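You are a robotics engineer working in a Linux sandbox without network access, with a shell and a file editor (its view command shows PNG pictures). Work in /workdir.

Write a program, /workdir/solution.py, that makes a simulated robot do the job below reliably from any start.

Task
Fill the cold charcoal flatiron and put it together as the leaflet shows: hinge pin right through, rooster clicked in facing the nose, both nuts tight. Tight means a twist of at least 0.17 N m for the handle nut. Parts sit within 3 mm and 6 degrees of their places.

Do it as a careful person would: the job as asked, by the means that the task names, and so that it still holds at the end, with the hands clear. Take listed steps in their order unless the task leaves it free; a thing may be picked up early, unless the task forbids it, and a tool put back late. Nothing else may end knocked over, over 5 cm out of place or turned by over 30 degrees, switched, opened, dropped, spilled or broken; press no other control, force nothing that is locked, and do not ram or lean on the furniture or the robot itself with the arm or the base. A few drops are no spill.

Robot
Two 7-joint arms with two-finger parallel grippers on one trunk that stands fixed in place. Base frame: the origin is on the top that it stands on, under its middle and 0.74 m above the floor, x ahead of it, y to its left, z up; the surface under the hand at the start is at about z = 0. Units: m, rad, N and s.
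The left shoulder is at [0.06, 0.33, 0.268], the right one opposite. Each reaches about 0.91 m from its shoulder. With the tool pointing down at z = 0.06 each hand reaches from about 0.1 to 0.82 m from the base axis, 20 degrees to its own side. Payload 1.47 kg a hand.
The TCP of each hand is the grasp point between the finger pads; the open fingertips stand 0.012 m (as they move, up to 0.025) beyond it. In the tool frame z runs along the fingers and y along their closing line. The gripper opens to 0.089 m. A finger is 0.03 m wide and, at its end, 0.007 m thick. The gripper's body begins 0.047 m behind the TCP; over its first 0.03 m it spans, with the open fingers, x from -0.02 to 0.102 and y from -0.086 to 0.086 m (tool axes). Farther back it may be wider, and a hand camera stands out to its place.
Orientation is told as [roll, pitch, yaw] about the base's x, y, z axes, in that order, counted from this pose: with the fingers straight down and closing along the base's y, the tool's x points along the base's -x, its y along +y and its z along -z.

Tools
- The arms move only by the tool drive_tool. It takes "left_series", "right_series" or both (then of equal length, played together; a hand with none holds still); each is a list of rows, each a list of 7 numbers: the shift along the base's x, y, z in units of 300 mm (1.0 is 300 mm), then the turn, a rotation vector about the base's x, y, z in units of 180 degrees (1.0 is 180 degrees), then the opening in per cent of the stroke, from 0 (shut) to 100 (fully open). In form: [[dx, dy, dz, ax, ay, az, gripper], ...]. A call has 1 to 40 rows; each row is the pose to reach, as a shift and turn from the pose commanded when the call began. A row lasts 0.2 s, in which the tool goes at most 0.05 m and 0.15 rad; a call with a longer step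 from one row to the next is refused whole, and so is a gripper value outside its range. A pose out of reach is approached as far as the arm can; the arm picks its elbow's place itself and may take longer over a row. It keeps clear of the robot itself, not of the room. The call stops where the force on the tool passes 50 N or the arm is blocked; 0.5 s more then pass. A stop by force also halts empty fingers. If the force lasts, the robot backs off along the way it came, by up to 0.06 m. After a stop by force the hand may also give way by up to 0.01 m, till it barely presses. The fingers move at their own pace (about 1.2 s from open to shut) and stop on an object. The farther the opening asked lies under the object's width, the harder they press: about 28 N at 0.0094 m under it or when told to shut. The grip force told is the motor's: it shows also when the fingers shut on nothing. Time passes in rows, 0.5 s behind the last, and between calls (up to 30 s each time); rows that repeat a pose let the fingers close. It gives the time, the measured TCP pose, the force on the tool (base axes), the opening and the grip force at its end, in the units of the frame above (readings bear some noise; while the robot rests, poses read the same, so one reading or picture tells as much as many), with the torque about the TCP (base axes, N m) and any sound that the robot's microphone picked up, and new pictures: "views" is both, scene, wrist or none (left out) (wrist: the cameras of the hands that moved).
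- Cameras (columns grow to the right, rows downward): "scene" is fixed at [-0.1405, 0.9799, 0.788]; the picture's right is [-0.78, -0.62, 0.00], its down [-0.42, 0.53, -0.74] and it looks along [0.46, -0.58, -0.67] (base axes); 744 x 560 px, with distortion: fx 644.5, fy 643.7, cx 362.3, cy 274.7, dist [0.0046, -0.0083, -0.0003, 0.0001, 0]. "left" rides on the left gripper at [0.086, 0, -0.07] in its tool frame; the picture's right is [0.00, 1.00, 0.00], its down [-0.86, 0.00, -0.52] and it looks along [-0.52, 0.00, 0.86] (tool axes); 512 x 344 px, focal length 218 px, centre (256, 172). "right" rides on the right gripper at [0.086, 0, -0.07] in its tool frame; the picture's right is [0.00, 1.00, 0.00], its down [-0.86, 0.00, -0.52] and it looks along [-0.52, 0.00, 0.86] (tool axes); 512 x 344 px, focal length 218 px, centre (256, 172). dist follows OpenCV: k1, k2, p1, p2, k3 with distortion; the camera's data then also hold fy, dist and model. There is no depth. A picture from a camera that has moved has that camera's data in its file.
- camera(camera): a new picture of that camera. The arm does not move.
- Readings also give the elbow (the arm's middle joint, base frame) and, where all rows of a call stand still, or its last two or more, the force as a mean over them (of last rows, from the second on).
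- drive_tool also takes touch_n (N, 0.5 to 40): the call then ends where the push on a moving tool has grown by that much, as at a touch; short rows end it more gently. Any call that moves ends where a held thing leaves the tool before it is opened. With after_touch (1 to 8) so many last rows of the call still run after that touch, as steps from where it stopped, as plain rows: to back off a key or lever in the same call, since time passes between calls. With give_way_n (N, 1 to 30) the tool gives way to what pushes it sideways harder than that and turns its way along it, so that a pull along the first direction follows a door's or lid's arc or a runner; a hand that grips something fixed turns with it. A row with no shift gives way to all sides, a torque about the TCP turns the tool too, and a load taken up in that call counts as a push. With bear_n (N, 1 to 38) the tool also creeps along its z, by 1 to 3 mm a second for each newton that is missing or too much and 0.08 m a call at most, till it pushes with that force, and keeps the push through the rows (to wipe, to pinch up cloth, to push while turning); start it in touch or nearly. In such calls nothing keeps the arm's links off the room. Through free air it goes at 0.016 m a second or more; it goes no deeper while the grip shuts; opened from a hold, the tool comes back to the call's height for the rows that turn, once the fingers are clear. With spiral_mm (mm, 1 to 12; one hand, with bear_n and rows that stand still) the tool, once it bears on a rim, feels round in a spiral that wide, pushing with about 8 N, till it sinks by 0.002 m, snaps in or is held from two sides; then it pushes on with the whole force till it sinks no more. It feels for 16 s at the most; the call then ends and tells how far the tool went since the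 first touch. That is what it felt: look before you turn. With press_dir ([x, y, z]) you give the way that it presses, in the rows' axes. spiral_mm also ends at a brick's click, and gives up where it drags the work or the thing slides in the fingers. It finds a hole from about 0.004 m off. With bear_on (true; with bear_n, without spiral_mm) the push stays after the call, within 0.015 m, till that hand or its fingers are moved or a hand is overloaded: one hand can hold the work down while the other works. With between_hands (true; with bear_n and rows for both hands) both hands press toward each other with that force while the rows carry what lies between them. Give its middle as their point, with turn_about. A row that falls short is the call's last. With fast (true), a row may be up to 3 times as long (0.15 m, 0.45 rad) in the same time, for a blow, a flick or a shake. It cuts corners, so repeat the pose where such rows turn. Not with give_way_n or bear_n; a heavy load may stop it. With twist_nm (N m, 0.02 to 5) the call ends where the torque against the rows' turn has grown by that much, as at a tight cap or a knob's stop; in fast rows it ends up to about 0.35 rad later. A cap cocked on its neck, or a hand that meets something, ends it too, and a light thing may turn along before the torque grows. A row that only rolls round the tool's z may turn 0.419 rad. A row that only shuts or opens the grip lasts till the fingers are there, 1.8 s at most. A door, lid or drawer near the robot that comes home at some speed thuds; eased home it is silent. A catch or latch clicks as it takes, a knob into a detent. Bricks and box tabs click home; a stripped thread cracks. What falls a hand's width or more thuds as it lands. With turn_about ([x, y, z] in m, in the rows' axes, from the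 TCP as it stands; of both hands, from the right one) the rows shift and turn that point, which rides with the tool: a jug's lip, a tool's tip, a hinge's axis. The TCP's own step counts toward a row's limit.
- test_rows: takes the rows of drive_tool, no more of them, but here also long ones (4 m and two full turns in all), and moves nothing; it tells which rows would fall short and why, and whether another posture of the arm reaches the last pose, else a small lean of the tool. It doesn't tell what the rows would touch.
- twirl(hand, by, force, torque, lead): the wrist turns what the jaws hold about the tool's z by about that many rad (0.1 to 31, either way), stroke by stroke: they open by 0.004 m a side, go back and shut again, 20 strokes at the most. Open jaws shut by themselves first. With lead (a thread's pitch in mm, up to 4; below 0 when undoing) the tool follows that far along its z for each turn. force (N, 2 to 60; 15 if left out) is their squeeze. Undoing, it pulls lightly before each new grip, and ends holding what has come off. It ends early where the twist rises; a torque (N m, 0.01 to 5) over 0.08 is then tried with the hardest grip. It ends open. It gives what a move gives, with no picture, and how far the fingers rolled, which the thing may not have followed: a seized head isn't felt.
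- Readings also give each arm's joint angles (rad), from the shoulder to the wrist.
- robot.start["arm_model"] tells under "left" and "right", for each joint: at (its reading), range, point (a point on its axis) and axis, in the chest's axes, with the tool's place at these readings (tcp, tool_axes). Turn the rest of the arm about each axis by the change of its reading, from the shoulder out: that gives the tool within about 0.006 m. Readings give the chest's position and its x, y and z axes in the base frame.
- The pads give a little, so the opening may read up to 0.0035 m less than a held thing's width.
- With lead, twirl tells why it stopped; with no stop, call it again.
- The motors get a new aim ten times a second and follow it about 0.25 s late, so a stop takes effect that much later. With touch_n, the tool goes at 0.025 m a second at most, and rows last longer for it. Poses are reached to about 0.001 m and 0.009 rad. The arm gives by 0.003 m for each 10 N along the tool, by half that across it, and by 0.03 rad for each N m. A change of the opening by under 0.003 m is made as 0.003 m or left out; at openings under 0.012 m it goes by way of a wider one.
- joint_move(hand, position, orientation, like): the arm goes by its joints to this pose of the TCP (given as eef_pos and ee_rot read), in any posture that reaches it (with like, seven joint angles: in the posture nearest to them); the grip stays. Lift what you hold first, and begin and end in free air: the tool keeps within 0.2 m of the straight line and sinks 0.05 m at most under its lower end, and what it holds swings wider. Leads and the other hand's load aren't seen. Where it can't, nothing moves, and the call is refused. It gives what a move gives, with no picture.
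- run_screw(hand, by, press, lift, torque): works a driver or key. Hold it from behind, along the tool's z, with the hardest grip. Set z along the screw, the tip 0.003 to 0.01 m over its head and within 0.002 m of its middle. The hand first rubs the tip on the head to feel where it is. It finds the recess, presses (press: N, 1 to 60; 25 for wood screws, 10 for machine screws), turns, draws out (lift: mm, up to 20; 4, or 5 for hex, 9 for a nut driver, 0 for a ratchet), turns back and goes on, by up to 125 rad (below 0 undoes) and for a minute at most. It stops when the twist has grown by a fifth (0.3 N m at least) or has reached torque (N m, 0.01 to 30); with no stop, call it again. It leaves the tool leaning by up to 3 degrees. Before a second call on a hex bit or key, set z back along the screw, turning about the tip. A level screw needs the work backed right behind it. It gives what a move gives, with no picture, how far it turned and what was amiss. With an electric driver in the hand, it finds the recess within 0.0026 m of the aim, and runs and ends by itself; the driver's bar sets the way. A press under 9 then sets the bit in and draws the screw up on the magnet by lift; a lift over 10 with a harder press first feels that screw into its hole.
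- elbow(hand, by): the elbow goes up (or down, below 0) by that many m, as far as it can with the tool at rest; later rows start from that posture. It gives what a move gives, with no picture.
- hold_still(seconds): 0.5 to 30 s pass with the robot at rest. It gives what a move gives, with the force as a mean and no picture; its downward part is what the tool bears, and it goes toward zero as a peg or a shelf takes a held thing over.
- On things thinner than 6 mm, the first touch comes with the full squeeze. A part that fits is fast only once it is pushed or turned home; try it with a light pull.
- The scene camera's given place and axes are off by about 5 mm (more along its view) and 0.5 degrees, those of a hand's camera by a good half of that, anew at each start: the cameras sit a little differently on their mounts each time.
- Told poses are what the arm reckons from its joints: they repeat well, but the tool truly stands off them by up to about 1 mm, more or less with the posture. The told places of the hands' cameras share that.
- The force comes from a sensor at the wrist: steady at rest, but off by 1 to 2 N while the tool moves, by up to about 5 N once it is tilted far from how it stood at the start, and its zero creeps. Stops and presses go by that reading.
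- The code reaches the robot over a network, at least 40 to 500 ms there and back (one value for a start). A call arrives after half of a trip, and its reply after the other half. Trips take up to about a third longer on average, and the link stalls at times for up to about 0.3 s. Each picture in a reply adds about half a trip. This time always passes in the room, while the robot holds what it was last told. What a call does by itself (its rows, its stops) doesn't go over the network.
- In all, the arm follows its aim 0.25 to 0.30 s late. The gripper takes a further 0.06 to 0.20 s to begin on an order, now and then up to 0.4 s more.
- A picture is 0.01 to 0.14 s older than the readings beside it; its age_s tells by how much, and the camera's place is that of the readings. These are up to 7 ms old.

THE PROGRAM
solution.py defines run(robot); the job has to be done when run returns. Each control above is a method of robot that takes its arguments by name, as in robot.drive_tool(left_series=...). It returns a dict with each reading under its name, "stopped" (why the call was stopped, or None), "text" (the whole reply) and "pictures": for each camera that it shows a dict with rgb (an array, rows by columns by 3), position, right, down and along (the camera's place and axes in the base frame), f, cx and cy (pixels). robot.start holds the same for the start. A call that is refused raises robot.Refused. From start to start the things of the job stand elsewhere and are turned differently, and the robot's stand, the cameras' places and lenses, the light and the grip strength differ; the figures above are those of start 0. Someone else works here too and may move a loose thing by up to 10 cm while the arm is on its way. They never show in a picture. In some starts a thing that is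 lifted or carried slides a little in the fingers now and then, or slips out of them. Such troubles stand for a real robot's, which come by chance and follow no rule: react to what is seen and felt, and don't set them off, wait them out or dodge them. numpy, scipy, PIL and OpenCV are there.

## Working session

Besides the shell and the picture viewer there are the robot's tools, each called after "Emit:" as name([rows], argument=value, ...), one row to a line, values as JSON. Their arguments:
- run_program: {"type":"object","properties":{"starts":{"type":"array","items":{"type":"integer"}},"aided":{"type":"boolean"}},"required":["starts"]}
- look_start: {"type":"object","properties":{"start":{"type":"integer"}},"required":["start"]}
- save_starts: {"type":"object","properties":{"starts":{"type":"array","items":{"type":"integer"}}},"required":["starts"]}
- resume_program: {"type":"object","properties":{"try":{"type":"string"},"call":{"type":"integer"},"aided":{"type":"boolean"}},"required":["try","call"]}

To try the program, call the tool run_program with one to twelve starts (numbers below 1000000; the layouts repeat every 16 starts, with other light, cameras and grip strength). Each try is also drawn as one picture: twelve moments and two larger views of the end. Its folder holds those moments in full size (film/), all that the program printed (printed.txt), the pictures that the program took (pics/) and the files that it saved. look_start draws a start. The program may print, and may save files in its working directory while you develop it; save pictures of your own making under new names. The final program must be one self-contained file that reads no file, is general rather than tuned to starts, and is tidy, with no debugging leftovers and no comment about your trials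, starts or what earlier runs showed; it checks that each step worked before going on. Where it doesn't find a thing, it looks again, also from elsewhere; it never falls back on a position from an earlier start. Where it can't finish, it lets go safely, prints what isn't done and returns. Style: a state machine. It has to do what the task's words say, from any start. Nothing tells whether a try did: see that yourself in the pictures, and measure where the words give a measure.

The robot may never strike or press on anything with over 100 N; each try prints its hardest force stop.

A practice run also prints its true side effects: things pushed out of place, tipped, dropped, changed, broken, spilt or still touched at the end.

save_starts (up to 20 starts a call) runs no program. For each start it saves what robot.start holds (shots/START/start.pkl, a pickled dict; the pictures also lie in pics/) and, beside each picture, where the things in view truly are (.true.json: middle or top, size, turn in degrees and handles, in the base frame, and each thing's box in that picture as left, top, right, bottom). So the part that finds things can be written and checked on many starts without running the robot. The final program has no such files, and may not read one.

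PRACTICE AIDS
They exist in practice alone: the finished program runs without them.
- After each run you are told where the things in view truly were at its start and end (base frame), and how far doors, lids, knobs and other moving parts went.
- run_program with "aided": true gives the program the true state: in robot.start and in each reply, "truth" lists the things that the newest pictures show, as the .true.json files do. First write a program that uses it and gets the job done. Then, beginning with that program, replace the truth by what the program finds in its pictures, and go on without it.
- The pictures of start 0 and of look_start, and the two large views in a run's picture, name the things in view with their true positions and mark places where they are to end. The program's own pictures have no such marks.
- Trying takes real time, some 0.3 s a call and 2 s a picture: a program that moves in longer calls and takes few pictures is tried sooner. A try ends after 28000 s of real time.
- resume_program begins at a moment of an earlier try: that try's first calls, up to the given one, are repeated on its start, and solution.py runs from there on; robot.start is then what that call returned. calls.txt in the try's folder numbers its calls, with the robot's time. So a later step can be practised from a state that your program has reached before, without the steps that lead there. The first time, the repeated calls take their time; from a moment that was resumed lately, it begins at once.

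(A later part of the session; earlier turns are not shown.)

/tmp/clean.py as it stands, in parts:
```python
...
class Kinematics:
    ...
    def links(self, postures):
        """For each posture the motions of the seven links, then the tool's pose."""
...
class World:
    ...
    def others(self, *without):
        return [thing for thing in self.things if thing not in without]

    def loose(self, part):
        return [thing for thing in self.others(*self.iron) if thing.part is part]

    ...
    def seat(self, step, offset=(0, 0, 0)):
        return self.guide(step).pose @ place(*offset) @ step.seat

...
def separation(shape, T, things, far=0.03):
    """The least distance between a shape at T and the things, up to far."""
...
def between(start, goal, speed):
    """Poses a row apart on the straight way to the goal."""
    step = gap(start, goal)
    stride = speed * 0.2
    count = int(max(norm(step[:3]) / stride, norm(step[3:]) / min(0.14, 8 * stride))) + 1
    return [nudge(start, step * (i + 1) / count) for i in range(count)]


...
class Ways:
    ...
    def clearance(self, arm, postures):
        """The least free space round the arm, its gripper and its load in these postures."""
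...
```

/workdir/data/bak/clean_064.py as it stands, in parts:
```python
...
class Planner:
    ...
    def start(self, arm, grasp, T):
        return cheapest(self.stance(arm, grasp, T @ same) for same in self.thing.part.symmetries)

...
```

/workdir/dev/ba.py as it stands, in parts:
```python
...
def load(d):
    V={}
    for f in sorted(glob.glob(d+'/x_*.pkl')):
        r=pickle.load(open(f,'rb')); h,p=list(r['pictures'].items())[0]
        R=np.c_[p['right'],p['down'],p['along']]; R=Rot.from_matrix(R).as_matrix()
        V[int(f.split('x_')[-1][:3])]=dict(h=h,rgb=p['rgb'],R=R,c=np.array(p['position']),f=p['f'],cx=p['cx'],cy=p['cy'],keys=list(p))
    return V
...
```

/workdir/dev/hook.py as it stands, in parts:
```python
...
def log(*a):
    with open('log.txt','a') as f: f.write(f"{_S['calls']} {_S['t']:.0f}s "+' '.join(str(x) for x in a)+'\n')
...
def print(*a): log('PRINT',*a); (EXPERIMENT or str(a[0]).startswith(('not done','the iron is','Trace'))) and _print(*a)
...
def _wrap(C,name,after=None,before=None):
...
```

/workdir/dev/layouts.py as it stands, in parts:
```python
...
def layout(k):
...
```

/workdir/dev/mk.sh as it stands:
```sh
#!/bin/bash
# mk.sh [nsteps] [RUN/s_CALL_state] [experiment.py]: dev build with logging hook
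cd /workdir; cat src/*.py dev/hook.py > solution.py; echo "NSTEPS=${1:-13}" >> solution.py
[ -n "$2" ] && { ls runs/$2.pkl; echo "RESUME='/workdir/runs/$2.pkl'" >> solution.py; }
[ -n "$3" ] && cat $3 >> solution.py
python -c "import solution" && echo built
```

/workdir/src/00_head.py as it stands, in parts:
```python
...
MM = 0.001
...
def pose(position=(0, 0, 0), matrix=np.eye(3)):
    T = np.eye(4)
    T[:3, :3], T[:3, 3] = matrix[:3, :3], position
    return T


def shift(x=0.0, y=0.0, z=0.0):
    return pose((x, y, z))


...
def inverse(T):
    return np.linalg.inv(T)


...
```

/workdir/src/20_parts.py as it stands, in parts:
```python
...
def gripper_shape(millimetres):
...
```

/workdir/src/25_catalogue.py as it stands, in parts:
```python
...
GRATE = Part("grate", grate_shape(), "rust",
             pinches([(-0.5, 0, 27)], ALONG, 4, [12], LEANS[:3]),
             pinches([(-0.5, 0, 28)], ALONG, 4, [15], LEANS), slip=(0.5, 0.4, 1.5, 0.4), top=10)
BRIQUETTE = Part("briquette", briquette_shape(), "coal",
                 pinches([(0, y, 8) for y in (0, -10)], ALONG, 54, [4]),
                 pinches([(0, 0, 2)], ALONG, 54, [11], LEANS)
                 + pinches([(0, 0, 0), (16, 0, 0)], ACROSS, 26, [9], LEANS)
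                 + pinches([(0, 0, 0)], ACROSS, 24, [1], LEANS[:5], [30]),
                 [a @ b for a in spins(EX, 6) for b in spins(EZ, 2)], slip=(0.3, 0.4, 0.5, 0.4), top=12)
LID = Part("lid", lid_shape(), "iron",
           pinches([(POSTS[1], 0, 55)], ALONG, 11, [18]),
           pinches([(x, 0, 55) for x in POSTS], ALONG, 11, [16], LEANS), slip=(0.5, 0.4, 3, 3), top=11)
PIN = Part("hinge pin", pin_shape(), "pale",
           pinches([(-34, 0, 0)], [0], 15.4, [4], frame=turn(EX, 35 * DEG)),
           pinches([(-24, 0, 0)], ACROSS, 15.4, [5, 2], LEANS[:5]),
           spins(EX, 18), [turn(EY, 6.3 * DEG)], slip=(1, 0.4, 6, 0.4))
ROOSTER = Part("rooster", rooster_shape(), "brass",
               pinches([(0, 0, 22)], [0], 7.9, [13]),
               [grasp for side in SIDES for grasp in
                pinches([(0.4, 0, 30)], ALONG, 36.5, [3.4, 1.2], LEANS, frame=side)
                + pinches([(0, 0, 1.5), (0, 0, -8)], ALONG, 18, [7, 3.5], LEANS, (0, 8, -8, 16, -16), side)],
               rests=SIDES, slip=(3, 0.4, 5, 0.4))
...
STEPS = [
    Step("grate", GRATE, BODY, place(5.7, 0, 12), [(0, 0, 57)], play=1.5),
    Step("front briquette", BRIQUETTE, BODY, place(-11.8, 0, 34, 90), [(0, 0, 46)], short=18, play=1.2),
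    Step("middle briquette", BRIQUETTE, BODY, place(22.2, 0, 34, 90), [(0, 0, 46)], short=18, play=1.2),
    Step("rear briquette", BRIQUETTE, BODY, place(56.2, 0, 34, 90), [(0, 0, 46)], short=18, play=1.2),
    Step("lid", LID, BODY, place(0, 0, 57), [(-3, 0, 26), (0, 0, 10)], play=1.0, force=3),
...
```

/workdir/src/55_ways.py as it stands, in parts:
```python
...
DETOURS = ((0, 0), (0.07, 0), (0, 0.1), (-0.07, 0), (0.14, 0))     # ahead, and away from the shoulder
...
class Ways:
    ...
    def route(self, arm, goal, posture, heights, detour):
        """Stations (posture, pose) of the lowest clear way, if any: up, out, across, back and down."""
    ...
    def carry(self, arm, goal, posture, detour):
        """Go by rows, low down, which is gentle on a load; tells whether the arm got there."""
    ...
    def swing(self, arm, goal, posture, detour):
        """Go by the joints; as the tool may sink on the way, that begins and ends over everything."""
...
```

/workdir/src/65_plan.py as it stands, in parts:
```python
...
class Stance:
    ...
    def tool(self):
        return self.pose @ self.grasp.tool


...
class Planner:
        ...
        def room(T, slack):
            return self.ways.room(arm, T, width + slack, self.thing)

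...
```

```bash
cd /workdir && grep -n camera runs/064_start132/calls.txt | awk '{print NR, $0}' | sed -n '79,87p'; sed -n '385,432p' runs/064_start132/calls.txt | tr '\n' ';'; echo; cat src/55_ways.py; cat src/50_arm.py
```

```text
79 381:381 680.5 s camera
80 387:387 698.1 s camera
81 397:397 715.0 s camera
82 402:402 724.3 s camera
83 408:408 742.8 s camera
84 413:413 751.0 s camera
85 425:425 777.5 s camera
86 430:430 786.1 s camera
87 437:437 803.1 s camera
385 696.5 s drive_tool;386 697.8 s hold_still;387 698.1 s camera;388 701.2 s drive_tool;389 703.0 s drive_tool;390 704.4 s drive_tool;391 706.2 s drive_tool;392 708.9 s drive_tool;393 710.3 s joint_move;394 711.5 s drive_tool;395 713.4 s drive_tool;396 714.7 s hold_still;397 715.0 s camera;398 717.5 s drive_tool;399 720.4 s joint_move;400 722.7 s drive_tool;401 724.0 s hold_still;402 724.3 s camera;403 734.3 s drive_tool;404 736.0 s drive_tool;405 738.8 s joint_move;406 741.2 s drive_tool;407 742.5 s hold_still;408 742.8 s camera;409 745.9 s drive_tool;410 747.3 s drive_tool;411 749.4 s drive_tool;412 750.7 s hold_still;413 751.0 s camera;414 751.5 s test_rows;415 756.8 s drive_tool;416 759.9 s drive_tool;417 761.7 s hold_still;418 762.9 s drive_tool;419 764.8 s drive_tool;420 766.9 s drive_tool;421 771.1 s joint_move;422 773.7 s joint_move;423 775.9 s drive_tool;424 777.2 s hold_still;425 777.5 s camera;426 780.0 s drive_tool;427 782.1 s joint_move;428 784.5 s drive_tool;429 785.8 s hold_still;430 786.1 s camera;431 790.1 s drive_tool;432 792.0 s drive_tool;


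# --------------------------------------------------------------------------
# Postures and ways that keep clear of everything
# --------------------------------------------------------------------------

DETOURS = ((0, 0), (0.07, 0), (0, 0.1), (-0.07, 0), (0.14, 0))     # ahead, and away from the shoulder
JAWS_BERTH = 0.077      # the controller keeps the jaws this far from the axis of their own arm's column


class Ways:
    """Moves the arms among the known things."""

    def __init__(self, robot, world):
        self.robot, self.world = robot, world
        self.arms = [Arm(robot, hand) for hand in HANDS]
        self.trunk = self.columns(46, 46)
        self.berths = dict(zip(self.arms, (self.columns(58, 132), self.columns(132, 58))))
        world.things.append(self.trunk)

    def columns(self, *radii):
        """The robot's own columns; the controller keeps each hand farther from the other arm's."""
        shoulders = [arm.kinematics.shoulder for arm in self.arms]
        return Thing(Part("robot", columns_shape(shoulders, radii), "pale"), UPRIGHT)

    def other(self, arm):
        return self.arms[arm is self.arms[0]]

    def handiest(self, point):
        return sorted(self.arms, key=lambda arm: abs(norm((point - arm.kinematics.shoulder)[:2]) - 0.3))

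    def from_shoulder(self, point):
        return min(norm((point - arm.kinematics.shoulder)[:2]) for arm in self.arms)

    def room(self, arm, tool, opening, without=None):
        """The free space round the gripper."""
        shape = gripper_shape(round(opening / MM))
        jaws = apply(tool, shape.skin[(shape.skin[:, 2] > -0.076) & (shape.skin[:, 0] < 0.03)])
        berth = min(separation(shape, tool, [self.berths[arm]]),
                    np.hypot(*(jaws - arm.kinematics.shoulder).T[:2]).min() - JAWS_BERTH)
        return min(separation(shape, tool, self.world.others(without)), lowest(shape, tool) - self.world.unseen,
                   berth + 15 * MM if berth > 4 * MM else -MM)

    def arm_room(self, arm, postures):
        """The free space round the elbow, forearm and wrist in each posture."""
        balls = arm.kinematics.balls(postures)
        points = balls.reshape(-1, 3)
        free = np.minimum(points[:, 2], np.hypot(*(points - self.other(arm).kinematics.shoulder).T[:2]) - 0.12)
        for thing in self.world.others(self.trunk):
            if thing.part.shape.high[2] > 0.06:
                free = np.minimum(free, thing.part.shape.distance(apply(inverse(thing.pose), points)))
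        if self.world.board:
            along, across = apply(inverse(self.world.board.pose), points).T[:2]
            free = np.minimum.reduce([free, BENCH[0] - abs(along), BENCH[1] - across])
        return free.reshape(balls.shape[:2]).min(1) - ARM_RADIUS

    def posture(self, arm, tool, near=None):
        """The easiest clear posture for a pose and its cost, or None and infinity."""
        postures = arm.kinematics.postures(tool)
        costs = arm.kinematics.strain(postures)
        if near is not None:
            costs = costs + 0.5 * ((postures - near) ** 2).sum(1)
        best = np.argsort(costs)[:12]
        if len(best):
            best = best[self.arm_room(arm, postures[best]) > 5 * MM]
        return (postures[best[0]], costs[best[0]]) if len(best) else (None, np.inf)

    def effort(self, arm, tool, opening, without=None):
        """The strain of taking a pose; infinite if the arm cannot or the gripper has no room."""
        return self.posture(arm, tool)[1] if self.room(arm, tool, opening, without) > 0.5 * MM else np.inf

    def clearance(self, arm, postures):
        """The least free space round the arm, its gripper and its load in these postures."""
        least = self.arm_room(arm, postures).min() + 10 * MM
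        for tool in arm.kinematics.links(postures)[:, 7]:
            least = min(least, self.room(arm, tool, arm.width, arm.load))
            if arm.load:
                shape, T = arm.load.part.shape, tool @ arm.hold
                least = min(least, separation(shape, T, self.world.others(arm.load)), lowest(shape, T))
        return least

    def route(self, arm, goal, posture, heights, detour):
        """Stations (posture, pose) of the lowest clear way, if any: up, out, across, back and down."""
        ends = [(arm.posture, arm.aim), (posture, goal)]
        needed = min(18 * MM, self.clearance(arm, np.array([arm.posture, posture])) - 2 * MM)

        def station(end, height, ahead=0, outward=0):
            radial = unit((end[1][:3, 3] - arm.kinematics.shoulder) * (1, 1, 0))
            T = pose(ahead * EX + outward * radial + max(0, height - end[1][2, 3]) * EZ) @ end[1]
            return end if apart(T, end[1]) < 10 * MM else (self.posture(arm, T, end[0])[0], T)

        def clear(a, b):
            return a is b or needed <= self.clearance(arm, np.linspace(a, b, 4 + int(abs(b - a).max() * 10)))

        for height in heights:
            stations = [station(ends[0], height), station(ends[0], height, *detour),
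                        station(ends[1], height, *detour), station(ends[1], height)]
            if all(q is not None for q, _ in stations) and all(
                    clear(a[0], b[0]) for a, b in zip(stations, stations[1:])):
                return stations + ends[1:]
        return None

    def make_room(self, arm, postures):
        """Send the other arm aside if these postures come near it."""
        other = self.other(arm)
        theirs = np.r_[other.kinematics.balls(other.posture)[0], [other.tool[:3, 3], other.kinematics.shoulder]]
        mine = np.r_[arm.kinematics.balls(postures).reshape(-1, 3), arm.kinematics.links(postures)[:, 7, :3, 3]]
        if cKDTree(theirs).query(mine)[0].min() < 0.30:
            self.park(other)

    def park(self, arm):
        """Turn an arm outward, as far as the bench allows."""
        shoulder, board = arm.kinematics.shoulder, self.world.board
        for angle in np.radians([75, 55, 35, 15, 0]) * np.sign(shoulder[1]):
            goal = pose(shoulder * (1, 1, 0)) @ turn(EZ, angle) @ shift(0.34, 0, 0.31) @ turn(EZ, np.pi) @ DOWN
            posture, _ = self.posture(arm, goal)
            if board and posture is not None and abs((inverse(board.pose) @ goal)[0, 3]) < BENCH[0] - 0.15:
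                break
        if apart(arm.tool, goal) > 20 * MM:
            self.go(arm, goal, posture)

    def travel(self, arm, goal, then=None):
        """Bring the tool to a pose in free air, in a posture that suits the pose it takes then."""
        posture, _ = self.posture(arm, goal, None if then is None else self.posture(arm, then)[0])
        if posture is None or self.room(arm, goal, arm.width, arm.load) < -MM:
            raise Trouble("a pose is out of reach")
        self.make_room(arm, np.linspace(arm.posture, posture, 10))
        self.go(arm, goal, posture)
        arm.haven = goal

    def go(self, arm, goal, posture):
        arm.haven = None
        for move, detour in product([self.carry, self.swing] if arm.load else [self.swing, self.carry], DETOURS):
            if posture is not None and move(arm, goal, posture, detour):
                return
        raise Trouble("no clear way for the arm")

    def carry(self, arm, goal, posture, detour):
        """Go by rows, low down, which is gentle on a load; tells whether the arm got there."""
        stations = self.route(arm, goal, posture, np.arange(0.06, 0.4, 0.04), detour)
        if not stations:
            return False
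        (_, up), (first, out), (last, back), (_, over), _ = stations
        shares = (1 - np.cos(np.linspace(0, np.pi, 4 + int(abs(last - first).max() * 12)))) / 2
        marks = [arm.aim, up, out, *arm.kinematics.links(first + shares[1:-1, None] * (last - first))[:, 7],
                 back, over, goal]
        rows = [T for a, b in zip(marks, marks[1:]) for T in between(a, b, 0.12)]
        return arm.can_follow(rows) and arm.arrived(arm.follow(rows))

    def swing(self, arm, goal, posture, detour):
        """Go by the joints; as the tool may sink on the way, that begins and ends over everything."""
        hanging = arm.tool[2, 3] - lowest(arm.load.part.shape, arm.load.pose) if arm.load else 0
        least = self.world.top(arm.load) + 0.055 + max(0.025, hanging)
        stations = self.route(arm, goal, posture, min(least, 0.32) + np.arange(5) * 0.04, detour)
        if not stations:
            return False
        (_, up), (_, out), (last, back), (_, over), _ = stations
        try:
            return arm.arrived(arm.lines(up, out) and arm.swing(last, back) and arm.lines(over, goal))
        except self.robot.Refused:
            return False

    def hover(self, arm, target, height, yaws, thing=None):
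        """Hold the camera about a height over the target, in the handiest way that shows the thing."""
        options = [(2 * AWKWARD, None)]
        obstacles = [other for other in self.world.things if thing and other.part is not thing.part]
        for extra, lean, yaw in product((0, 0.04, 0.09, 0.14), np.radians([0, 15, 30, -15]), yaws):
            goal = (pose(target) @ turn(EZ, yaw) @ turn(EY, -lean)
                    @ shift(0.086 - 0.36 * (height + extra), 0, height + extra - 0.07) @ DOWN)
            cost, least = 2 * abs(lean) + 12 * extra, min(cost for cost, _ in options)
            if thing and cost < least:
                cost += 4 - 4 * in_sight((goal @ arm.mount)[:3, 3], thing.inner, obstacles).mean()
            if cost < least:
                posture, strain = self.posture(arm, goal)
                if strain < AWKWARD and all(self.room(arm, goal, w) > 15 * MM for w in (0, 0.045, FULL_OPENING)):
                    options.append((cost + strain + 0.1 * abs(posture - arm.posture).max(), goal))
        for _, goal in sorted(options[1:], key=FIRST)[:3]:
            try:
                self.travel(arm, goal)
                return True
            except Trouble:
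                continue
        return False


# --------------------------------------------------------------------------
# One arm
# --------------------------------------------------------------------------

class Arm:
    """The calls that move one arm, and what they read back."""

    def __init__(self, robot, hand):
        self.robot, self.hand = robot, hand
        self.kinematics = Kinematics(robot.start, hand)
        self.mount = CAMERA_MOUNT
        self.load = self.hold = None    # the thing in the fingers, and its pose in the tool's frame
        self.haven = None               # the last pose in free air before close work
        self.stopped = False            # the last move was stopped
        self.note(robot.start)
        self.aim, self.opening = self.tool, self.width

    def note(self, reply):
        def value(name):
            return np.array(reply[f"{self.hand}_{name}"], float)
        self.reply = reply
        self.tool = pose(value("eef_pos"), Rotation.from_euler("xyz", value("ee_rot")).as_matrix()) @ DOWN
        self.posture, self.width = value("joint angles"), float(value("grip_width"))
        self.force = value("force")
        if self.load:
            self.load.pose = self.tool @ self.hold

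    def mind_load(self):
        if self.load and self.reply["stopped"]:
            self.note(self.robot.hold_still(seconds=1.0))
        if self.load and self.width < 1.2 * MM:
            name, self.load = self.load.part.name, None
            raise Trouble(f"the {name} has left the fingers")

    def look(self):
        self.note(self.robot.hold_still(seconds=0.5))
        self.mind_load()
        return View(self.robot.camera(camera=self.hand)["pictures"][self.hand], self)

    def series(self, poses):
        """Rows that lead through the poses, counted from the pose last commanded."""
        percent, rows, last = float(np.clip(100 * self.opening / FULL_OPENING, 0, 100)), [], np.zeros(3)
        for T in poses:
            moved_by, turned_by = np.split(gap(self.aim, T), 2)
            last = min((turned_by + 2 * np.pi * n * unit(turned_by) for n in (0, -1)), key=lambda r: norm(r - last))
            rows.append([*(moved_by / 0.3).tolist(), *(last / np.pi).tolist(), percent])
        return {f"{self.hand}_series": rows}

    def can_follow(self, poses):
        some = [poses[i] for i in np.unique(np.linspace(0, len(poses) - 1, 30).astype(int))]
        try:
            return "short" not in self.robot.test_rows(**self.series(some))["text"]
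        except self.robot.Refused:
            return False

    def follow(self, poses, **options):
        """Go through the poses, a row each; tells whether the way was free."""
        for first in range(0, len(poses), 40):
            rows = poses[first:first + 40]
            self.note(self.robot.drive_tool(**self.series(rows), **options))
            self.stopped, short = bool(self.reply["stopped"]), "out of reach" in self.reply["text"]
            self.aim = nearest_on([self.aim] + rows, self.tool) if self.stopped or short else rows[-1]
            self.mind_load()
            if self.stopped or short and apart(self.tool, rows[-1]) > 4 * MM:
                return False
        return True

    def arrived(self, free):
        """On a way through free air, falling short is harmless, but being stopped is not."""
        if not free and self.stopped:
            raise Trouble("the arm was stopped on its way")
        return free

    def line(self, goal, speed=0.1, **options):
        return self.follow(between(self.aim, goal, speed), **options)

    def lines(self, *goals):
        marks = [self.aim, *goals]
        return self.follow([T for a, b in zip(marks, marks[1:]) if apart(a, b) > MM for T in between(a, b, 0.14)])

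    def slide(self, vector, speed, **options):
        return self.line(pose(vector) @ self.aim, speed, **options)

    def steer(self, goal, speed, **options):
        """Like line, allowing for how far the tool stands off its aim."""
        return self.line(nudge(self.aim, gap(self.tool, goal)), speed, **options)

    def withdraw(self, goal):
        """Draw the hand back; where the arm is folded up too far for that, it stretches a little first."""
        for _ in range(3):
            if self.line(goal, 0.04) or self.stopped:
                break
            outward = 0.012 * unit(self.tool[:3, 3] * (1, 1, 0) - self.kinematics.shoulder * (1, 1, -0.3))
            self.slide(outward, 0.015, touch_n=6)
            goal = pose(2 * outward) @ goal
        self.haven = None

    def grip(self, opening):
        self.opening = opening
        self.follow([self.aim])

    def swing(self, posture, goal):
        """Go by the joints to a pose, in the given posture."""
        angles = Rotation.from_matrix((goal @ DOWN)[:3, :3]).as_euler("xyz")
        self.note(self.robot.joint_move(hand=self.hand, position=goal[:3, 3].tolist(),
                                        orientation=angles.tolist(), like=posture.tolist()))
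        self.stopped = bool(self.reply["stopped"])
        self.aim = self.tool if self.stopped else goal
        self.mind_load()
        return not self.stopped

    def twirl(self, by):
        """Turn a nut down its thread; tells whether it has got tight."""
        self.note(self.robot.twirl(hand=self.hand, by=by, force=20, torque=NUT_TORQUE, lead=THREAD_PITCH))
        self.aim = self.tool
        return "torque asked" in str(self.reply["stopped"])


def between(start, goal, speed):
    """Poses a row apart on the straight way to the goal."""
    step = gap(start, goal)
    stride = speed * 0.2
    count = int(max(norm(step[:3]) / stride, norm(step[3:]) / min(0.14, 8 * stride))) + 1
    return [nudge(start, step * (i + 1) / count) for i in range(count)]


def nearest_on(poses, tool):
    """Where on a way the tool has stopped; the tool's own pose if that is off the way."""
    fine = [T for a, b in zip(poses, poses[1:]) for T in (nudge(a, gap(a, b) * i / 10) for i in range(11))]
    nearest = min(fine, key=lambda T: apart(T, tool))
    return nearest if apart(nearest, tool) < 3 * MM else tool


def apart(A, B, lever=0.05):
    """How far two poses differ, with turns counted at the end of a lever."""
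    step = gap(A, B)
    return norm(step[:3]) + lever * norm(step[3:])
```

```bash
cd /workdir && cmp solution.py data/bak/clean_064.py && cat > solution.py <<'EOF'
def run(robot):
    print(robot.start.get("text"))
    r = robot.camera(camera="scene")
    for t in r["truth"]:
        if "flatiron" in t["name"] or "rooster" in t["name"] or "pin" in t["name"]:
            print(t["name"], t["centre"], t["yaw"])
    print(robot.hold_still(seconds=0.5)["text"])
EOF
echo "probe installed; restore with: cp data/bak/clean_064.py solution.py"
```

```text
probe installed; restore with: cp data/bak/clean_064.py solution.py
```

Emit:
resume_program(try="064_start132", call=412, aided=true)

```text
start 132: the program ran to its end; ended at 753 s after 2 calls; force stops 0; side effects: coal latch is still touched; picture: runs/065_start132/film.png
truly, at the start (base frame, m): charcoal briquette middle [0.286, 0.623, 0.021], turned 58.0 degrees; charcoal briquette middle [0.374, 0.517, 0.021], turned 11.0 degrees; charcoal briquette middle [0.469, 0.602, 0.012], turned -25.0 degrees; flatiron lid middle [0.196, 0.003, 0.061], turned 95.0 degrees; hinge pin middle [0.372, 0.145, 0.026], turned -90.0 degrees; heat shield middle [0.372, 0.279, 0.015], turned 19.0 degrees; wooden handle middle [0.34, 0.006, 0.02], turned -54.0 degrees; rooster latch middle [0.165, 0.232, 0.017], turned 92.0 degrees; handle nut middle [0.423, 0.078, 0.016], turned 64.0 degrees; handle nut middle [0.523, 0.009, 0.007], turned -106.0 degrees; charcoal flatiron leaflet middle [0.565, 0.3, 0.133], turned -90.0 degrees; flatiron body middle [0.242, 0.299, 0.05], turned -90.0 degrees; charcoal flatiron work board middle [0.292, 0.3, 0.017], turned -90.0 degrees
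truly, at the end (base frame, m): charcoal briquette middle [0.243, 0.278, 0.043], turned 91.0 degrees; charcoal briquette middle [0.242, 0.313, 0.043], turned -91.0 degrees; charcoal briquette middle [0.242, 0.245, 0.043], turned 91.0 degrees; flatiron lid middle [0.242, 0.299, 0.118], turned -90.0 degrees; hinge pin middle [0.237, 0.204, 0.079], turned -90.0 degrees; heat shield middle [0.372, 0.279, 0.015], turned 20.0 degrees; wooden handle middle [0.34, 0.006, 0.02], turned -54.0 degrees; rooster latch middle [0.167, 0.233, 0.047], turned 94.0 degrees; handle nut middle [0.423, 0.078, 0.016], turned 64.0 degrees; handle nut middle [0.523, 0.009, 0.007], turned -106.0 degrees; flatiron body middle [0.242, 0.299, 0.05], turned -90.0 degrees; charcoal flatiron work board middle [0.292, 0.3, 0.017], turned -90.0 degrees; charcoal flatiron leaflet middle [0.565, 0.3, 0.133], turned -90.0 degrees
time: 750.7
left_eef_pos: [0.1568, 0.2251, 0.0711]
left_ee_rot: [0.286, 0.251, 0.127]
left_force: [0.0, -0.1, -0.7]
left_mean force: [0.07, -0.11, -0.75]
left_ft_torque: [0.02, 0.0, 0.0]
left_grip_width: 0.0176
left_grip_force: 28.5
left_joint angles: [0.92, -0.579, -0.15, 3.023, -0.065, 1.073, -2.199]
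left_elbow: [-0.005, 0.4281, 0.542]
right_eef_pos: [0.3996, -0.33, 0.3097]
right_ee_rot: [0.0, 0.002, 3.142]
right_force: [-0.1, 0.6, -0.3]
right_mean force: [-0.02, 0.4, -0.19]
right_ft_torque: [-0.08, -0.01, 0.0]
right_grip_width: 0.0889
right_grip_force: 0.0
right_joint angles: [0.091, -0.478, -0.072, 2.258, -0.033, 1.36, 0.033]
right_elbow: [-0.0278, -0.342, 0.552]
chest position: [-0.0002, 0.0001, 0.2679]
chest axes: [[1.0, 0.0, 0.0], [0.0, 1.0, 0.0], [0.0, 0.0, 1.0]]
flatiron lid [0.242, 0.299, 0.118] -90.0
hinge pin [0.237, 0.204, 0.079] -90.0
rooster latch [0.167, 0.233, 0.047] 94.0
flatiron body [0.242, 0.299, 0.05] -90.0
charcoal flatiron work board [0.292, 0.3, 0.017] -90.0
charcoal flatiron leaflet [0.565, 0.3, 0.133] -90.0
time: 752.5
left_eef_pos: [0.1568, 0.2251, 0.0711]
left_ee_rot: [0.286, 0.251, 0.127]
left_force: [-0.1, -0.1, -0.7]
left_mean force: [0.08, -0.11, -0.76]
left_ft_torque: [0.02, -0.01, 0.0]
left_grip_width: 0.0176
left_grip_force: 28.4
left_joint angles: [0.92, -0.579, -0.15, 3.023, -0.065, 1.073, -2.199]
left_elbow: [-0.005, 0.4281, 0.542]
right_eef_pos: [0.3996, -0.33, 0.3097]
right_ee_rot: [0.0, 0.002, 3.142]
right_force: [0.1, 0.4, -0.3]
right_mean force: [-0.02, 0.38, -0.25]
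right_ft_torque: [-0.05, 0.01, 0.0]
right_grip_width: 0.0889
right_grip_force: 0.0
right_joint angles: [0.091, -0.478, -0.072, 2.258, -0.033, 1.36, 0.033]
right_elbow: [-0.0278, -0.342, 0.552]
chest position: [-0.0002, 0.0001, 0.2679]
chest axes: [[1.0, 0.0, 0.0], [0.0, 1.0, 0.0], [0.0, 0.0, 1.0]]
```

Emit:
resume_program(try="064_start132", call=415, aided=true)

```text
start 132: the program ran to its end; ended at 759 s after 2 calls; force stops 0; side effects: coal latch is still touched; picture: runs/066_start132/film.png
truly, at the start (base frame, m): charcoal briquette middle [0.286, 0.623, 0.021], turned 58.0 degrees; charcoal briquette middle [0.374, 0.517, 0.021], turned 11.0 degrees; charcoal briquette middle [0.469, 0.602, 0.012], turned -25.0 degrees; flatiron lid middle [0.196, 0.003, 0.061], turned 95.0 degrees; hinge pin middle [0.372, 0.145, 0.026], turned -90.0 degrees; heat shield middle [0.372, 0.279, 0.015], turned 19.0 degrees; wooden handle middle [0.34, 0.006, 0.02], turned -54.0 degrees; rooster latch middle [0.165, 0.232, 0.017], turned 92.0 degrees; handle nut middle [0.423, 0.078, 0.016], turned 64.0 degrees; handle nut middle [0.523, 0.009, 0.007], turned -106.0 degrees; charcoal flatiron leaflet middle [0.565, 0.3, 0.133], turned -90.0 degrees; flatiron body middle [0.242, 0.299, 0.05], turned -90.0 degrees; charcoal flatiron work board middle [0.292, 0.3, 0.017], turned -90.0 degrees
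truly, at the end (base frame, m): flatiron lid middle [0.248, 0.297, 0.118], turned -84.0 degrees; hinge pin middle [0.254, 0.201, 0.079], turned -84.0 degrees; heat shield middle [0.372, 0.279, 0.015], turned 20.0 degrees; wooden handle middle [0.34, 0.006, 0.02], turned -54.0 degrees; rooster latch middle [0.21, -0.018, 0.045], turned 55.0 degrees; handle nut middle [0.423, 0.078, 0.016], turned 64.0 degrees; handle nut middle [0.523, 0.009, 0.007], turned -106.0 degrees; flatiron body middle [0.248, 0.297, 0.05], turned -84.0 degrees; charcoal flatiron work board middle [0.292, 0.3, 0.017], turned -90.0 degrees
time: 756.8
left_eef_pos: [0.1982, -0.0183, 0.0714]
left_ee_rot: [0.284, 0.253, -0.657]
left_force: [0.1, -0.2, -0.8]
left_mean force: [0.03, -0.33, -0.77]
left_ft_torque: [0.06, 0.01, 0.03]
left_grip_width: 0.0173
left_grip_force: 28.5
left_joint angles: [1.176, 0.215, 0.072, 2.238, -0.129, 1.059, -2.499]
left_elbow: [0.1, 0.2241, 0.543]
right_eef_pos: [0.3996, -0.3301, 0.3097]
right_ee_rot: [0.0, 0.002, 3.142]
right_force: [-0.3, 0.2, -0.3]
right_mean force: [-0.04, 0.38, -0.26]
right_ft_torque: [-0.02, -0.05, 0.01]
right_grip_width: 0.0889
right_grip_force: 0.0
right_joint angles: [0.091, -0.478, -0.072, 2.258, -0.033, 1.36, 0.033]
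right_elbow: [-0.0278, -0.342, 0.552]
left joints allow a turn about the tool's z of: [0.524, -6.109]
chest position: [-0.0002, 0.0001, 0.2679]
chest axes: [[1.0, 0.0, 0.0], [0.0, 1.0, 0.0], [0.0, 0.0, 1.0]]
flatiron lid [0.248, 0.297, 0.118] -84.0
hinge pin [0.254, 0.201, 0.079] -84.0
rooster latch [0.21, -0.018, 0.045] 55.0
flatiron body [0.248, 0.297, 0.05] -84.0
charcoal flatiron work board [0.292, 0.3, 0.017] -90.0
time: 758.6
left_eef_pos: [0.1983, -0.0182, 0.0714]
left_ee_rot: [0.285, 0.253, -0.654]
left_force: [0.2, -0.2, -0.8]
left_mean force: [0.1, -0.18, -0.77]
left_ft_torque: [0.07, 0.02, 0.04]
left_grip_width: 0.0173
left_grip_force: 28.2
left_joint angles: [1.176, 0.215, 0.072, 2.238, -0.129, 1.059, -2.499]
left_elbow: [0.1, 0.2241, 0.543]
right_eef_pos: [0.3996, -0.3301, 0.3097]
right_ee_rot: [0.0, 0.002, 3.142]
right_force: [-0.1, 0.5, -0.1]
right_mean force: [-0.06, 0.38, -0.29]
right_ft_torque: [-0.07, -0.01, 0.0]
right_grip_width: 0.0889
right_grip_force: 0.1
right_joint angles: [0.091, -0.478, -0.072, 2.258, -0.033, 1.36, 0.033]
right_elbow: [-0.0278, -0.342, 0.552]
chest position: [-0.0002, 0.0001, 0.2679]
chest axes: [[1.0, 0.0, 0.0], [0.0, 1.0, 0.0], [0.0, 0.0, 1.0]]
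```

```bash
cd /workdir && cp solution.py /tmp/probe.py && cp data/bak/clean_064.py solution.py
```

```text
(no output)
```

```bash
cd /workdir && cat dev/layouts.py; cat > /tmp/r132.py <<'EOF'
exec(open('/workdir/dev/layouts.py').read())
w,ways=layout(4); body=w.iron[0]
for part,i in((LID,4),(PIN,5)):
    t=w.loose(part)[0]; t.pose=w.seat(STEPS[i]); w.iron.append(t)
w.things=[t for t in w.things if t.part not in (GRATE,BRIQUETTE)]
arm=ways.arms[0]
qa=np.array([0.92, -0.579, -0.15, 3.023, -0.065, 1.073, -2.199]); qb=np.array([1.176, 0.215, 0.072, 2.238, -0.129, 1.059, -2.499])
arm.width=.0176; arm.posture=qa; arm.tool=arm.aim=arm.kinematics.links(qa[None])[0,7]
print(arm.hand,arm.tool[:3,3],w.unseen)
n=4+int(abs(qb-qa).max()*10)
print('coarse',n,[round(ways.clearance(arm,q[None])*1000,1) for q in np.linspace(qa,qb,n)])
for q in np.linspace(qa,qb,61)[:24]:
    T=arm.kinematics.links(q[None])[0,7]; g=gripper_shape(18)
    print(np.round(T[:3,3],3),[round(separation(g,T,[t])*1000,1) for t in w.iron])
EOF
python /tmp/r132.py
```

```text
__name__='x'; exec(open('/workdir/dev/w.py').read())
import json
def truths(k):
    T=[]
    src=[t for f in glob.glob(f'/workdir/shots/{k}/pics/*.true.json') for t in (lambda j:j if isinstance(j,list) else j['things'])(json.load(open(f)))]
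    for d in SETS:
        if d.endswith(f'start{k}'): src+=loadrun(d)[1]
    for t in src:
        if t['name'] in KIND and not any(u['name']==t['name'] and norm(np.subtract(u['centre'],t['centre']))<.01 for u in T): T.append(t)
    return T
def layout(k):
    T=truths(k)
    class R: start=pickle.load(open(f'/workdir/shots/{k}/start.pkl','rb')); Refused=KeyError
    w=World(); y=Ways(R,w); w.unseen=0
    g=lambda p:[t for t in T if KIND[t['name']] is p]
    c=np.array(g(BOARD)[0]['centre']) if g(BOARD) else np.array(g(PIN)[0]['centre'])+(-.08,.155,0) if g(PIN) else np.array(g(BODY)[0]['centre'])+(.05,0,0)
    w.board=Thing(BOARD,place(*c[:2]*1000,0,-90)); body=Thing(BODY,place(c[0]*1000-50,c[1]*1000,9,-90)); w.iron=[body]
    l=g(LEAFLET); w.things+=[w.board,body,Thing(LEAFLET,place(*np.array(l[0]['centre'][:2])*1000,0,l[0]['yaw']) if l else w.board.pose@shift(y=.275))]
    for t in T:
        p=KIND[t['name']]
        if p in(BOARD,BODY,LEAFLET): continue
        P=pose(t['centre'])@turn(EZ,(t['yaw']+(-90 if p is BRIQUETTE else 90 if p is PIN else 0))*DEG)@p.rests[0]@pose(-p.shape.middle)
        w.things.append(Thing(p,P if p is PIN else settled(p.shape,P,w.board)))
    return w,y
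def why(w,y,arm,tool,width,th):
    P=arm.kinematics.postures(tool); sh=gripper_shape(round(width/MM)); c=arm.kinematics.strain(P); i=np.argsort(c)[:1]
    return f"{arm.hand} r={norm((tool[:3,3]-arm.kinematics.shoulder)[:2]):.3f} z={tool[2,3]:.3f} {P[i]} c={c[i]} armroom={y.arm_room(arm,P[i])*1000 if len(P) else ''} berth={separation(sh,tool,[y.berths[arm]])*1000:.0f} "+str([(t.part.name,round(float(separation(sh,tool,[t]))*1000,1)) for t in w.others(th) if separation(sh,tool,[t])<.004])+f' low {lowest(sh,tool)*1000:.1f}'
def topview(w,c,r=.09,extra=()):
    im=np.full((360,360,3),255,np.uint8)
    for t in [*w.things,*extra]:
        for s in t.part.shape.solids:
            p=((apply(t.pose,s)[:,:2]-c[:2])/r*180*(1,-1)+180).astype(np.int32); cv2.polylines(im,[cv2.convexHull(p)],True,(200,0,0) if t.part is ROOSTER else (0,0,200) if t.part is BOARD else (0,0,0))
    return im
def job(run,state):
    G={k:v for k,v in globals().items() if isinstance(v,(Part,Step))}; G.update({f'step{i}':s for i,s in enumerate(STEPS)}); G['robot']=None; G['Refused']=KeyError
    class U(pickle.Unpickler):
        def persistent_load(s,k): return G[k]
        def find_class(s,m,n): return globals()[n] if not m.startswith(('numpy','builtins')) else super().find_class(m,n)
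    return U(open(glob.glob(f'/workdir/runs/{run}/s_{state}*')[0],'rb')).load()
left [0.16 0.23 0.07] 0
coarse 11 [np.float32(13.7), np.float32(9.6), np.float32(3.5), np.float32(4.1), np.float32(21.3), 30.0, 30.0, 30.0, 30.0, 30.0, 30.0]
[0.16 0.23 0.07] [np.float32(19.9), np.float32(17.2), np.float32(18.8)]
[0.16 0.22 0.07] [np.float32(18.2), np.float32(15.2), np.float32(19.8)]
[0.16 0.22 0.07] [np.float32(16.6), np.float32(13.7), np.float32(19.0)]
[0.17 0.22 0.07] [np.float32(14.5), np.float32(12.1), np.float32(17.8)]
[0.17 0.21 0.08] [np.float32(14.3), np.float32(11.9), np.float32(18.4)]
[0.17 0.21 0.08] [np.float32(13.0), np.float32(10.1), np.float32(17.3)]
[0.17 0.21 0.08] [np.float32(10.9), np.float32(9.6), np.float32(16.1)]
[0.17 0.21 0.08] [np.float32(9.6), np.float32(8.8), np.float32(14.9)]
[0.18 0.2  0.08] [np.float32(8.2), np.float32(7.3), np.float32(12.9)]
[0.18 0.2  0.08] [np.float32(6.8), np.float32(5.4), np.float32(11.5)]
[0.18 0.2  0.08] [np.float32(4.9), np.float32(4.2), np.float32(9.6)]
[0.18 0.19 0.09] [np.float32(3.5), np.float32(3.3), np.float32(8.0)]
[0.18 0.19 0.09] [np.float32(3.5), np.float32(5.3), np.float32(6.5)]
[0.19 0.19 0.09] [np.float32(5.4), np.float32(5.0), np.float32(4.7)]
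[0.19 0.18 0.09] [np.float32(7.6), np.float32(6.3), np.float32(3.1)]
[0.19 0.18 0.09] [np.float32(9.3), np.float32(9.3), np.float32(2.0)]
[0.19 0.18 0.09] [np.float32(9.9), np.float32(12.3), np.float32(2.3)]
[0.2  0.17 0.09] [np.float32(9.4), np.float32(14.9), np.float32(4.3)]
[0.2  0.17 0.09] [np.float32(9.6), np.float32(15.6), np.float32(4.1)]
[0.2  0.16 0.09] [np.float32(9.9), np.float32(15.6), np.float32(6.5)]
[0.2  0.16 0.09] [np.float32(11.1), np.float32(16.3), np.float32(8.4)]
[0.2  0.16 0.09] [np.float32(12.4), np.float32(17.5), np.float32(9.9)]
[0.2  0.15 0.09] [np.float32(15.2), np.float32(17.7), np.float32(11.6)]
[0.2  0.15 0.09] [np.float32(18.6), np.float32(21.3), np.float32(13.4)]
```

```bash
cd /workdir && cp src/55_ways.py data/bak/55_ways_064.py && python - <<'EOF'
p='src/55_ways.py'; s=open(p).read()
def sub(a,b):
    global s
    assert s.count(a)==1,(a,s.count(a)); s=s.replace(a,b)
sub('''own arm's column

''','''own arm's column
ROOMY = 0.018           # the free space wanted all along a way

''')
sub('''    def route(self, arm, goal, posture, heights, detour):
''','''    def route(self, arm, goal, posture, heights, detour, narrow):
''')
sub('''        needed = min(18 * MM, self.clearance(arm, np.array([arm.posture, posture])) - 2 * MM)
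''','''        needed = self.clearance(arm, np.array([arm.posture, posture])) - 2 * MM if narrow else ROOMY
        if needed > ROOMY:
            return None
''')
sub('''        arm.haven = None
        for move, detour in product([self.carry, self.swing] if arm.load else [self.swing, self.carry], DETOURS):
            if posture is not None and move(arm, goal, posture, detour):
''','''        """Take a roomy way; only where there is none, one that is about as narrow as its ends."""
        arm.haven = None
        moves = [self.carry, self.swing] if arm.load else [self.swing, self.carry]
        for move, narrow, detour in product(moves, (False, True), DETOURS):
            if posture is not None and move(arm, goal, posture, detour, narrow):
''')
sub('def carry(self, arm, goal, posture, detour):','def carry(self, arm, goal, posture, detour, narrow):')
sub('def swing(self, arm, goal, posture, detour):','def swing(self, arm, goal, posture, detour, narrow):')
sub('np.arange(0.06, 0.4, 0.04), detour)','np.arange(0.06, 0.4, 0.04), detour, narrow)')
sub('np.arange(5) * 0.04, detour)','np.arange(5) * 0.04, detour, narrow)')
open(p,'w').write(s)
EOF
diff data/bak/55_ways_064.py src/55_ways.py; cat dev/hook.py
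```

```text
8a9
> ROOMY = 0.018           # the free space wanted all along a way
82c83
<     def route(self, arm, goal, posture, heights, detour):
---
>     def route(self, arm, goal, posture, heights, detour, narrow):
85c86,88
<         needed = min(18 * MM, self.clearance(arm, np.array([arm.posture, posture])) - 2 * MM)
---
>         needed = self.clearance(arm, np.array([arm.posture, posture])) - 2 * MM if narrow else ROOMY
>         if needed > ROOMY:
>             return None
131a135
>         """Take a roomy way; only where there is none, one that is about as narrow as its ends."""
133,134c137,139
<         for move, detour in product([self.carry, self.swing] if arm.load else [self.swing, self.carry], DETOURS):
<             if posture is not None and move(arm, goal, posture, detour):
---
>         moves = [self.carry, self.swing] if arm.load else [self.swing, self.carry]
>         for move, narrow, detour in product(moves, (False, True), DETOURS):
>             if posture is not None and move(arm, goal, posture, detour, narrow):
138c143
<     def carry(self, arm, goal, posture, detour):
---
>     def carry(self, arm, goal, posture, detour, narrow):
140c145
<         stations = self.route(arm, goal, posture, np.arange(0.06, 0.4, 0.04), detour)
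---
>         stations = self.route(arm, goal, posture, np.arange(0.06, 0.4, 0.04), detour, narrow)
150c155
<     def swing(self, arm, goal, posture, detour):
---
>     def swing(self, arm, goal, posture, detour, narrow):
154c159
<         stations = self.route(arm, goal, posture, min(least, 0.32) + np.arange(5) * 0.04, detour)
---
>         stations = self.route(arm, goal, posture, min(least, 0.32) + np.arange(5) * 0.04, detour, narrow)


# ---------------- dev hook ----------------
import pickle as _pk, time as _tm, traceback as _tb
np.set_printoptions(precision=1,suppress=True,linewidth=200)
cv2.setNumThreads(1)
_S=dict(n=0,calls=0,truth=[],t=0,job=None); _LOG=[]
_NAMES={'grate':'fire grate','briquette':'charcoal briquette','lid':'flatiron lid','hinge pin':'hinge pin','heat shield':'heat shield','handle':'wooden handle','rooster':'rooster latch','nut':'handle nut','body':'flatiron body','board':'charcoal flatiron work board'}
def log(*a):
    with open('log.txt','a') as f: f.write(f"{_S['calls']} {_S['t']:.0f}s "+' '.join(str(x) for x in a)+'\n')
_print=print
def print(*a): log('PRINT',*a); (EXPERIMENT or str(a[0]).startswith(('not done','the iron is','Trace'))) and _print(*a)
def _tr(th):
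    c=[t for t in _S['truth'] if t['name']==_NAMES.get(th.part.name)]
    if not c: return ''
    t=min(c,key=lambda t:norm(t['centre']-th.middle)); return f"TRUE d={(th.middle-t['centre'])*1000} yaw {heading(th.pose)/DEG:.0f}/{t['yaw']:.0f} tilt {np.degrees(np.arccos(min(1,th.pose[2,2]))):.0f}/{t['tilt']}"
def _g(A,B,F=None):
    g=gap(A,B); R=np.eye(3) if F is None else F[:3,:3]; return f"{g[:3]@R*1000}{g[3:]@R/DEG}"
class _Rob:
    def __init__(s,r): s.r=r; s.start=r.start; s.Refused=r.Refused
    def __getattr__(s,k):
        def f(**kw):
            try: r=getattr(s.r,k)(**kw)
            except s.r.Refused as e: log('REFUSED',k,e); raise
            _S['calls']+=1
            if _S['calls']>MAXCALLS: raise RuntimeError('watchdog')
            _S['t']=r.get('time',_S['t'])
            if k=='camera': _S['truth']=r.get('truth',[])
            ex=[l for l in r['text'].split('\n') if l.startswith(('heard','stopped','fingers rolled')) or 'out of reach' in l]
            if ex and k!='test_rows':
                h=kw.get('hand') or ('left' if 'left_series' in kw else 'right')
                log('   ',k,'; '.join(ex).replace("the force on the tool changed by as much as was asked; the commanded pose now lies on the row's line, as far along as the tool got",'touch').replace('out of reach, approached as far as the arm can','OOR')[:150],'F',r.get(h+'_force'),'z',r.get(h+'_eef_pos',[0]*3)[2],'w',r.get(h+'_grip_width'),*([r.get(h+'_joint angles')] if 'reach' in r['text'] else []))
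            if k=='test_rows' and 'short' in r['text']: log('    rows short',r['text'][-160:].replace('\n',' '))
            return r
        return f
def _wrap(C,name,after=None,before=None):
    o=getattr(C,name)
    def f(s,*a,**k):
        b=before and before(s,*a,**k)
        try: r=o(s,*a,**k)
        except Trouble as e:
            if not hasattr(e,'logged') and _S.get('last')!=(_S['calls'],str(e)): e.logged=1; _S['last']=(_S['calls'],str(e)); log('TROUBLE',name,e,_ev())
            raise
        after and after(s,b,r,*a,**k); return r
    f.__name__=name; setattr(C,name,f)
def _snap(s,b,v):
    _S['n']+=1; w=_S['job'].world
    _pk.dump(dict(pic=dict(rgb=cv2.imencode('.png',v.rgb)[1],f=v.focal,cx=v.centre[0]+.5,cy=v.centre[1]+.5),tool=s.tool,width=s.width,hand=s.hand,mount=s.mount,truth=_S['truth'],q=s.posture,things=[(t.part.name,t.pose,t in w.iron,t is s.load) for t in w.things]),open(f"w_{_S['n']:03d}.pkl",'wb'))
_wrap(Arm,'look',_snap)
_EV=[]; _oe=match
def match(*a): e=_oe(*a); _EV.append(round(float(e),2)); return e
def _ev(n=2): return _EV[-n:]
_wrap(Lookout,'see_load',lambda s,b,r,arm,v:log(f"  v{_S['n']} load",_ev(3),_g(b,arm.hold),'w',arm.width,_tr(arm.load)),lambda s,arm,v:arm.hold)
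_wrap(Lookout,'see_guide',lambda s,b,r,g,v:log(f"  v{_S['n']} guide",_ev(),_g(b,g.pose,b),_tr(g)),lambda s,g,v:g.pose)
_wrap(Lookout,'in_place',lambda s,b,r,t,v:log(f"  v{_S['n']} in_place",r,_EV[b[1]:],_g(b[0],t.pose),_tr(t)),lambda s,t,v:(t.pose,len(_EV)))
_wrap(Lookout,'inspect',lambda s,b,r,t:log(f"  v{_S['n']} inspect",t.part.name,r,max(_EV[b:]),t.middle*1000,_tr(t)),lambda s,t:len(_EV))
_wrap(Lookout,'see_fitted',lambda s,b,r,t,st,h:log(f"  v{_S['n']} FITTED",st.name,r,_EV[b+2:b+5],len(_EV)-b>5 and max(_EV[b+5:]),_g(s.world.seat(st),t.pose,s.world.iron[0].pose),_tr(t)),lambda s,*a:len(_EV))
_wrap(Lookout,'survey',lambda s,b,r:log('  survey',[(t.part.name[:5],*(t.middle[:2]*1000).round().astype(int).tolist()) for t in s.world.things[1:]],[_g(CAMERA_MOUNT,a.mount) for a in s.ways.arms]))
_wrap(Planner,'plan',lambda s,b,p,st:p.start.arm and log('  plan',p.start.arm.hand,p.step and p.step.name,'DRAG'*bool(p.track),f"{p.start.cost:.1f}+{p.end.cost:.1f} open {p.start.opening*1000:.0f},{p.end.opening*1000:.0f} lean {np.degrees(np.arccos(min(1,-(p.start.pose@p.start.grasp.tool)[2,2]))):.0f} cpu {_tm.process_time()-b:.0f}",'' if p.step else p.end.pose[:3,3]*1000),lambda s,st:_tm.process_time())
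_wrap(Ways,'travel'); _wrap(Job,'line_up',lambda *a:_S.update(lu=_S['calls']))
_wrap(Arm,'twirl',lambda s,b,r,by:log('    tw',s.posture.round(2).tolist(),(s.tool[:3,3]*1000)))
_wrap(Arm,'grip',lambda s,b,r,o:o or log('   shut to',s.width))
_wrap(Job,'feel_in',lambda s,b,r,arm,st,gate,end,c:log('  IN' if r else '  NOTIN',st.name,gate,'calls',_S['calls']-_S['lu'],_g(s.world.seat(st),arm.load.pose,s.world.iron[0].pose),'F',arm.force),lambda s,*a:_S['calls'])
_G={k:v for k,v in globals().items() if isinstance(v,(Part,Step))}; _G.update({f'step{i}':s for i,s in enumerate(STEPS)})
class _P(_pk.Pickler):
    def persistent_id(s,o): return 'Refused' if o is _G['Refused'] else 'robot' if isinstance(o,_Rob) else next((k for k,v in _G.items() if v is o),None) if isinstance(o,(Part,Step)) else None
class _U(_pk.Unpickler):
    def persistent_load(s,k): return _G[k]
    def find_class(s,m,n): return globals()[n] if m==__name__ else super().find_class(m,n)
def _state(s,n):
    log(n.upper(),s.steps[0].name if s.steps else '',f'cpu {_tm.process_time():.0f}')
    import sys,types
    m=sys.modules.setdefault(__name__,types.ModuleType(__name__)); m.__dict__.update({k:v for k,v in globals().items() if isinstance(v,type)})
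    with open(f"s_{_S['calls']}_{n}.pkl",'wb') as f: _P(f).dump(s)
for _n in 'survey clear find choose pick lift lay_down insert push_home click tighten release recover finish shove centre'.split():
    if hasattr(Job,_n): _wrap(Job,_n,None,lambda s,_n=_n:_state(s,_n))
RESUME=EXPERIMENT=None; MAXCALLS=1600
def run(robot):
    _G['robot']=_Rob(robot); _G['Refused']=robot.Refused
    j=_S['job']=Job(_G['robot']); j.steps=j.steps[:NSTEPS]
    try:
        if RESUME:
            j.__dict__.update(_U(open(RESUME,'rb')).load().__dict__); _,c,n=RESUME.split('/')[-1][:-4].split('_',2); _S['calls']=int(c)
            j.steps=j.steps if NSTEPS>11 else [x for x in j.steps if STEPS.index(x)<NSTEPS]
            for a in j.ways.arms: a.stopped=False
            def first(): del j.survey; return getattr(j,n)
            j.survey=first
        EXPERIMENT(j) if EXPERIMENT else j.run()
    except Exception: log(_tb.format_exc()); _print(_tb.format_exc()[-300:])
```

```bash
cd /workdir && python - <<'EOF'
p='dev/hook.py'; s=open(p).read()
add='''def _route(s,b,r,arm,goal,posture,heights,detour,narrow):
    if not r: return
    def free(T):
        f=s.room(arm,T,arm.width,arm.load)
        return round(1000*float(min(f,separation(arm.load.part.shape,T@arm.hold,s.world.others(arm.load))) if arm.load else f))
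    up=[free(T) for T in [arm.aim]+between(arm.aim,r[0][1],.1)[:5]]; dn=[free(T) for T in [goal]+between(goal,r[3][1],.1)[:5]]
    if narrow or any(min(x)<min(5,x[0]-1) for x in (up,dn)): log('  ROUTE','NARROW'*narrow,'carry' if len(heights)>5 else 'swing',arm.load and arm.load.part.name,detour,up,dn,f'z {arm.aim[2,3]:.3f} {r[0][1][2,3]:.3f} {goal[2,3]:.3f}')
_wrap(Ways,'route',_route)
'''
a="_wrap(Ways,'travel');"
assert s.count(a)==1
open(p,'w').write(s.replace(a,add+a))
EOF
cat >> /tmp/r132.py <<'EOF'
t=w.loose(ROOSTER)[0]; t.pose=pose(np.array([.167,.233,.047])-t.middle)@t.pose; arm.load=t; arm.hold=inverse(arm.tool)@t.pose
goal=arm.kinematics.links(qb[None])[0,7]
print('ends',ways.clearance(arm,np.array([qa,qb]))*1000)
for narrow in (False,True):
    r=ways.route(arm,goal,qb,np.arange(.06,.4,.04),(0,0),narrow); print(narrow,r and [round(T[2,3],3) for _,T in r])
print([(round(ways.room(arm,shift(z=z)@arm.tool,arm.width,t)*1000),round(separation(t.part.shape,shift(z=z)@t.pose,w.others(t))*1000)) for z in np.arange(0,.1,.01)])
EOF
python /tmp/r132.py | tail -4
```

```text
ends -0.42162463
False [np.float64(0.14), np.float64(0.14), np.float64(0.14), np.float64(0.14), np.float64(0.071)]
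True [np.float64(0.14), np.float64(0.14), np.float64(0.14), np.float64(0.14), np.float64(0.071)]
[(17, 0), (20, 0), (22, 0), (25, 0), (27, 2), (27, 11), (30, 17), (30, 20), (30, 29), (30, 30)]
```

```bash
cd /workdir && dev/mk.sh
```

```text
built
```

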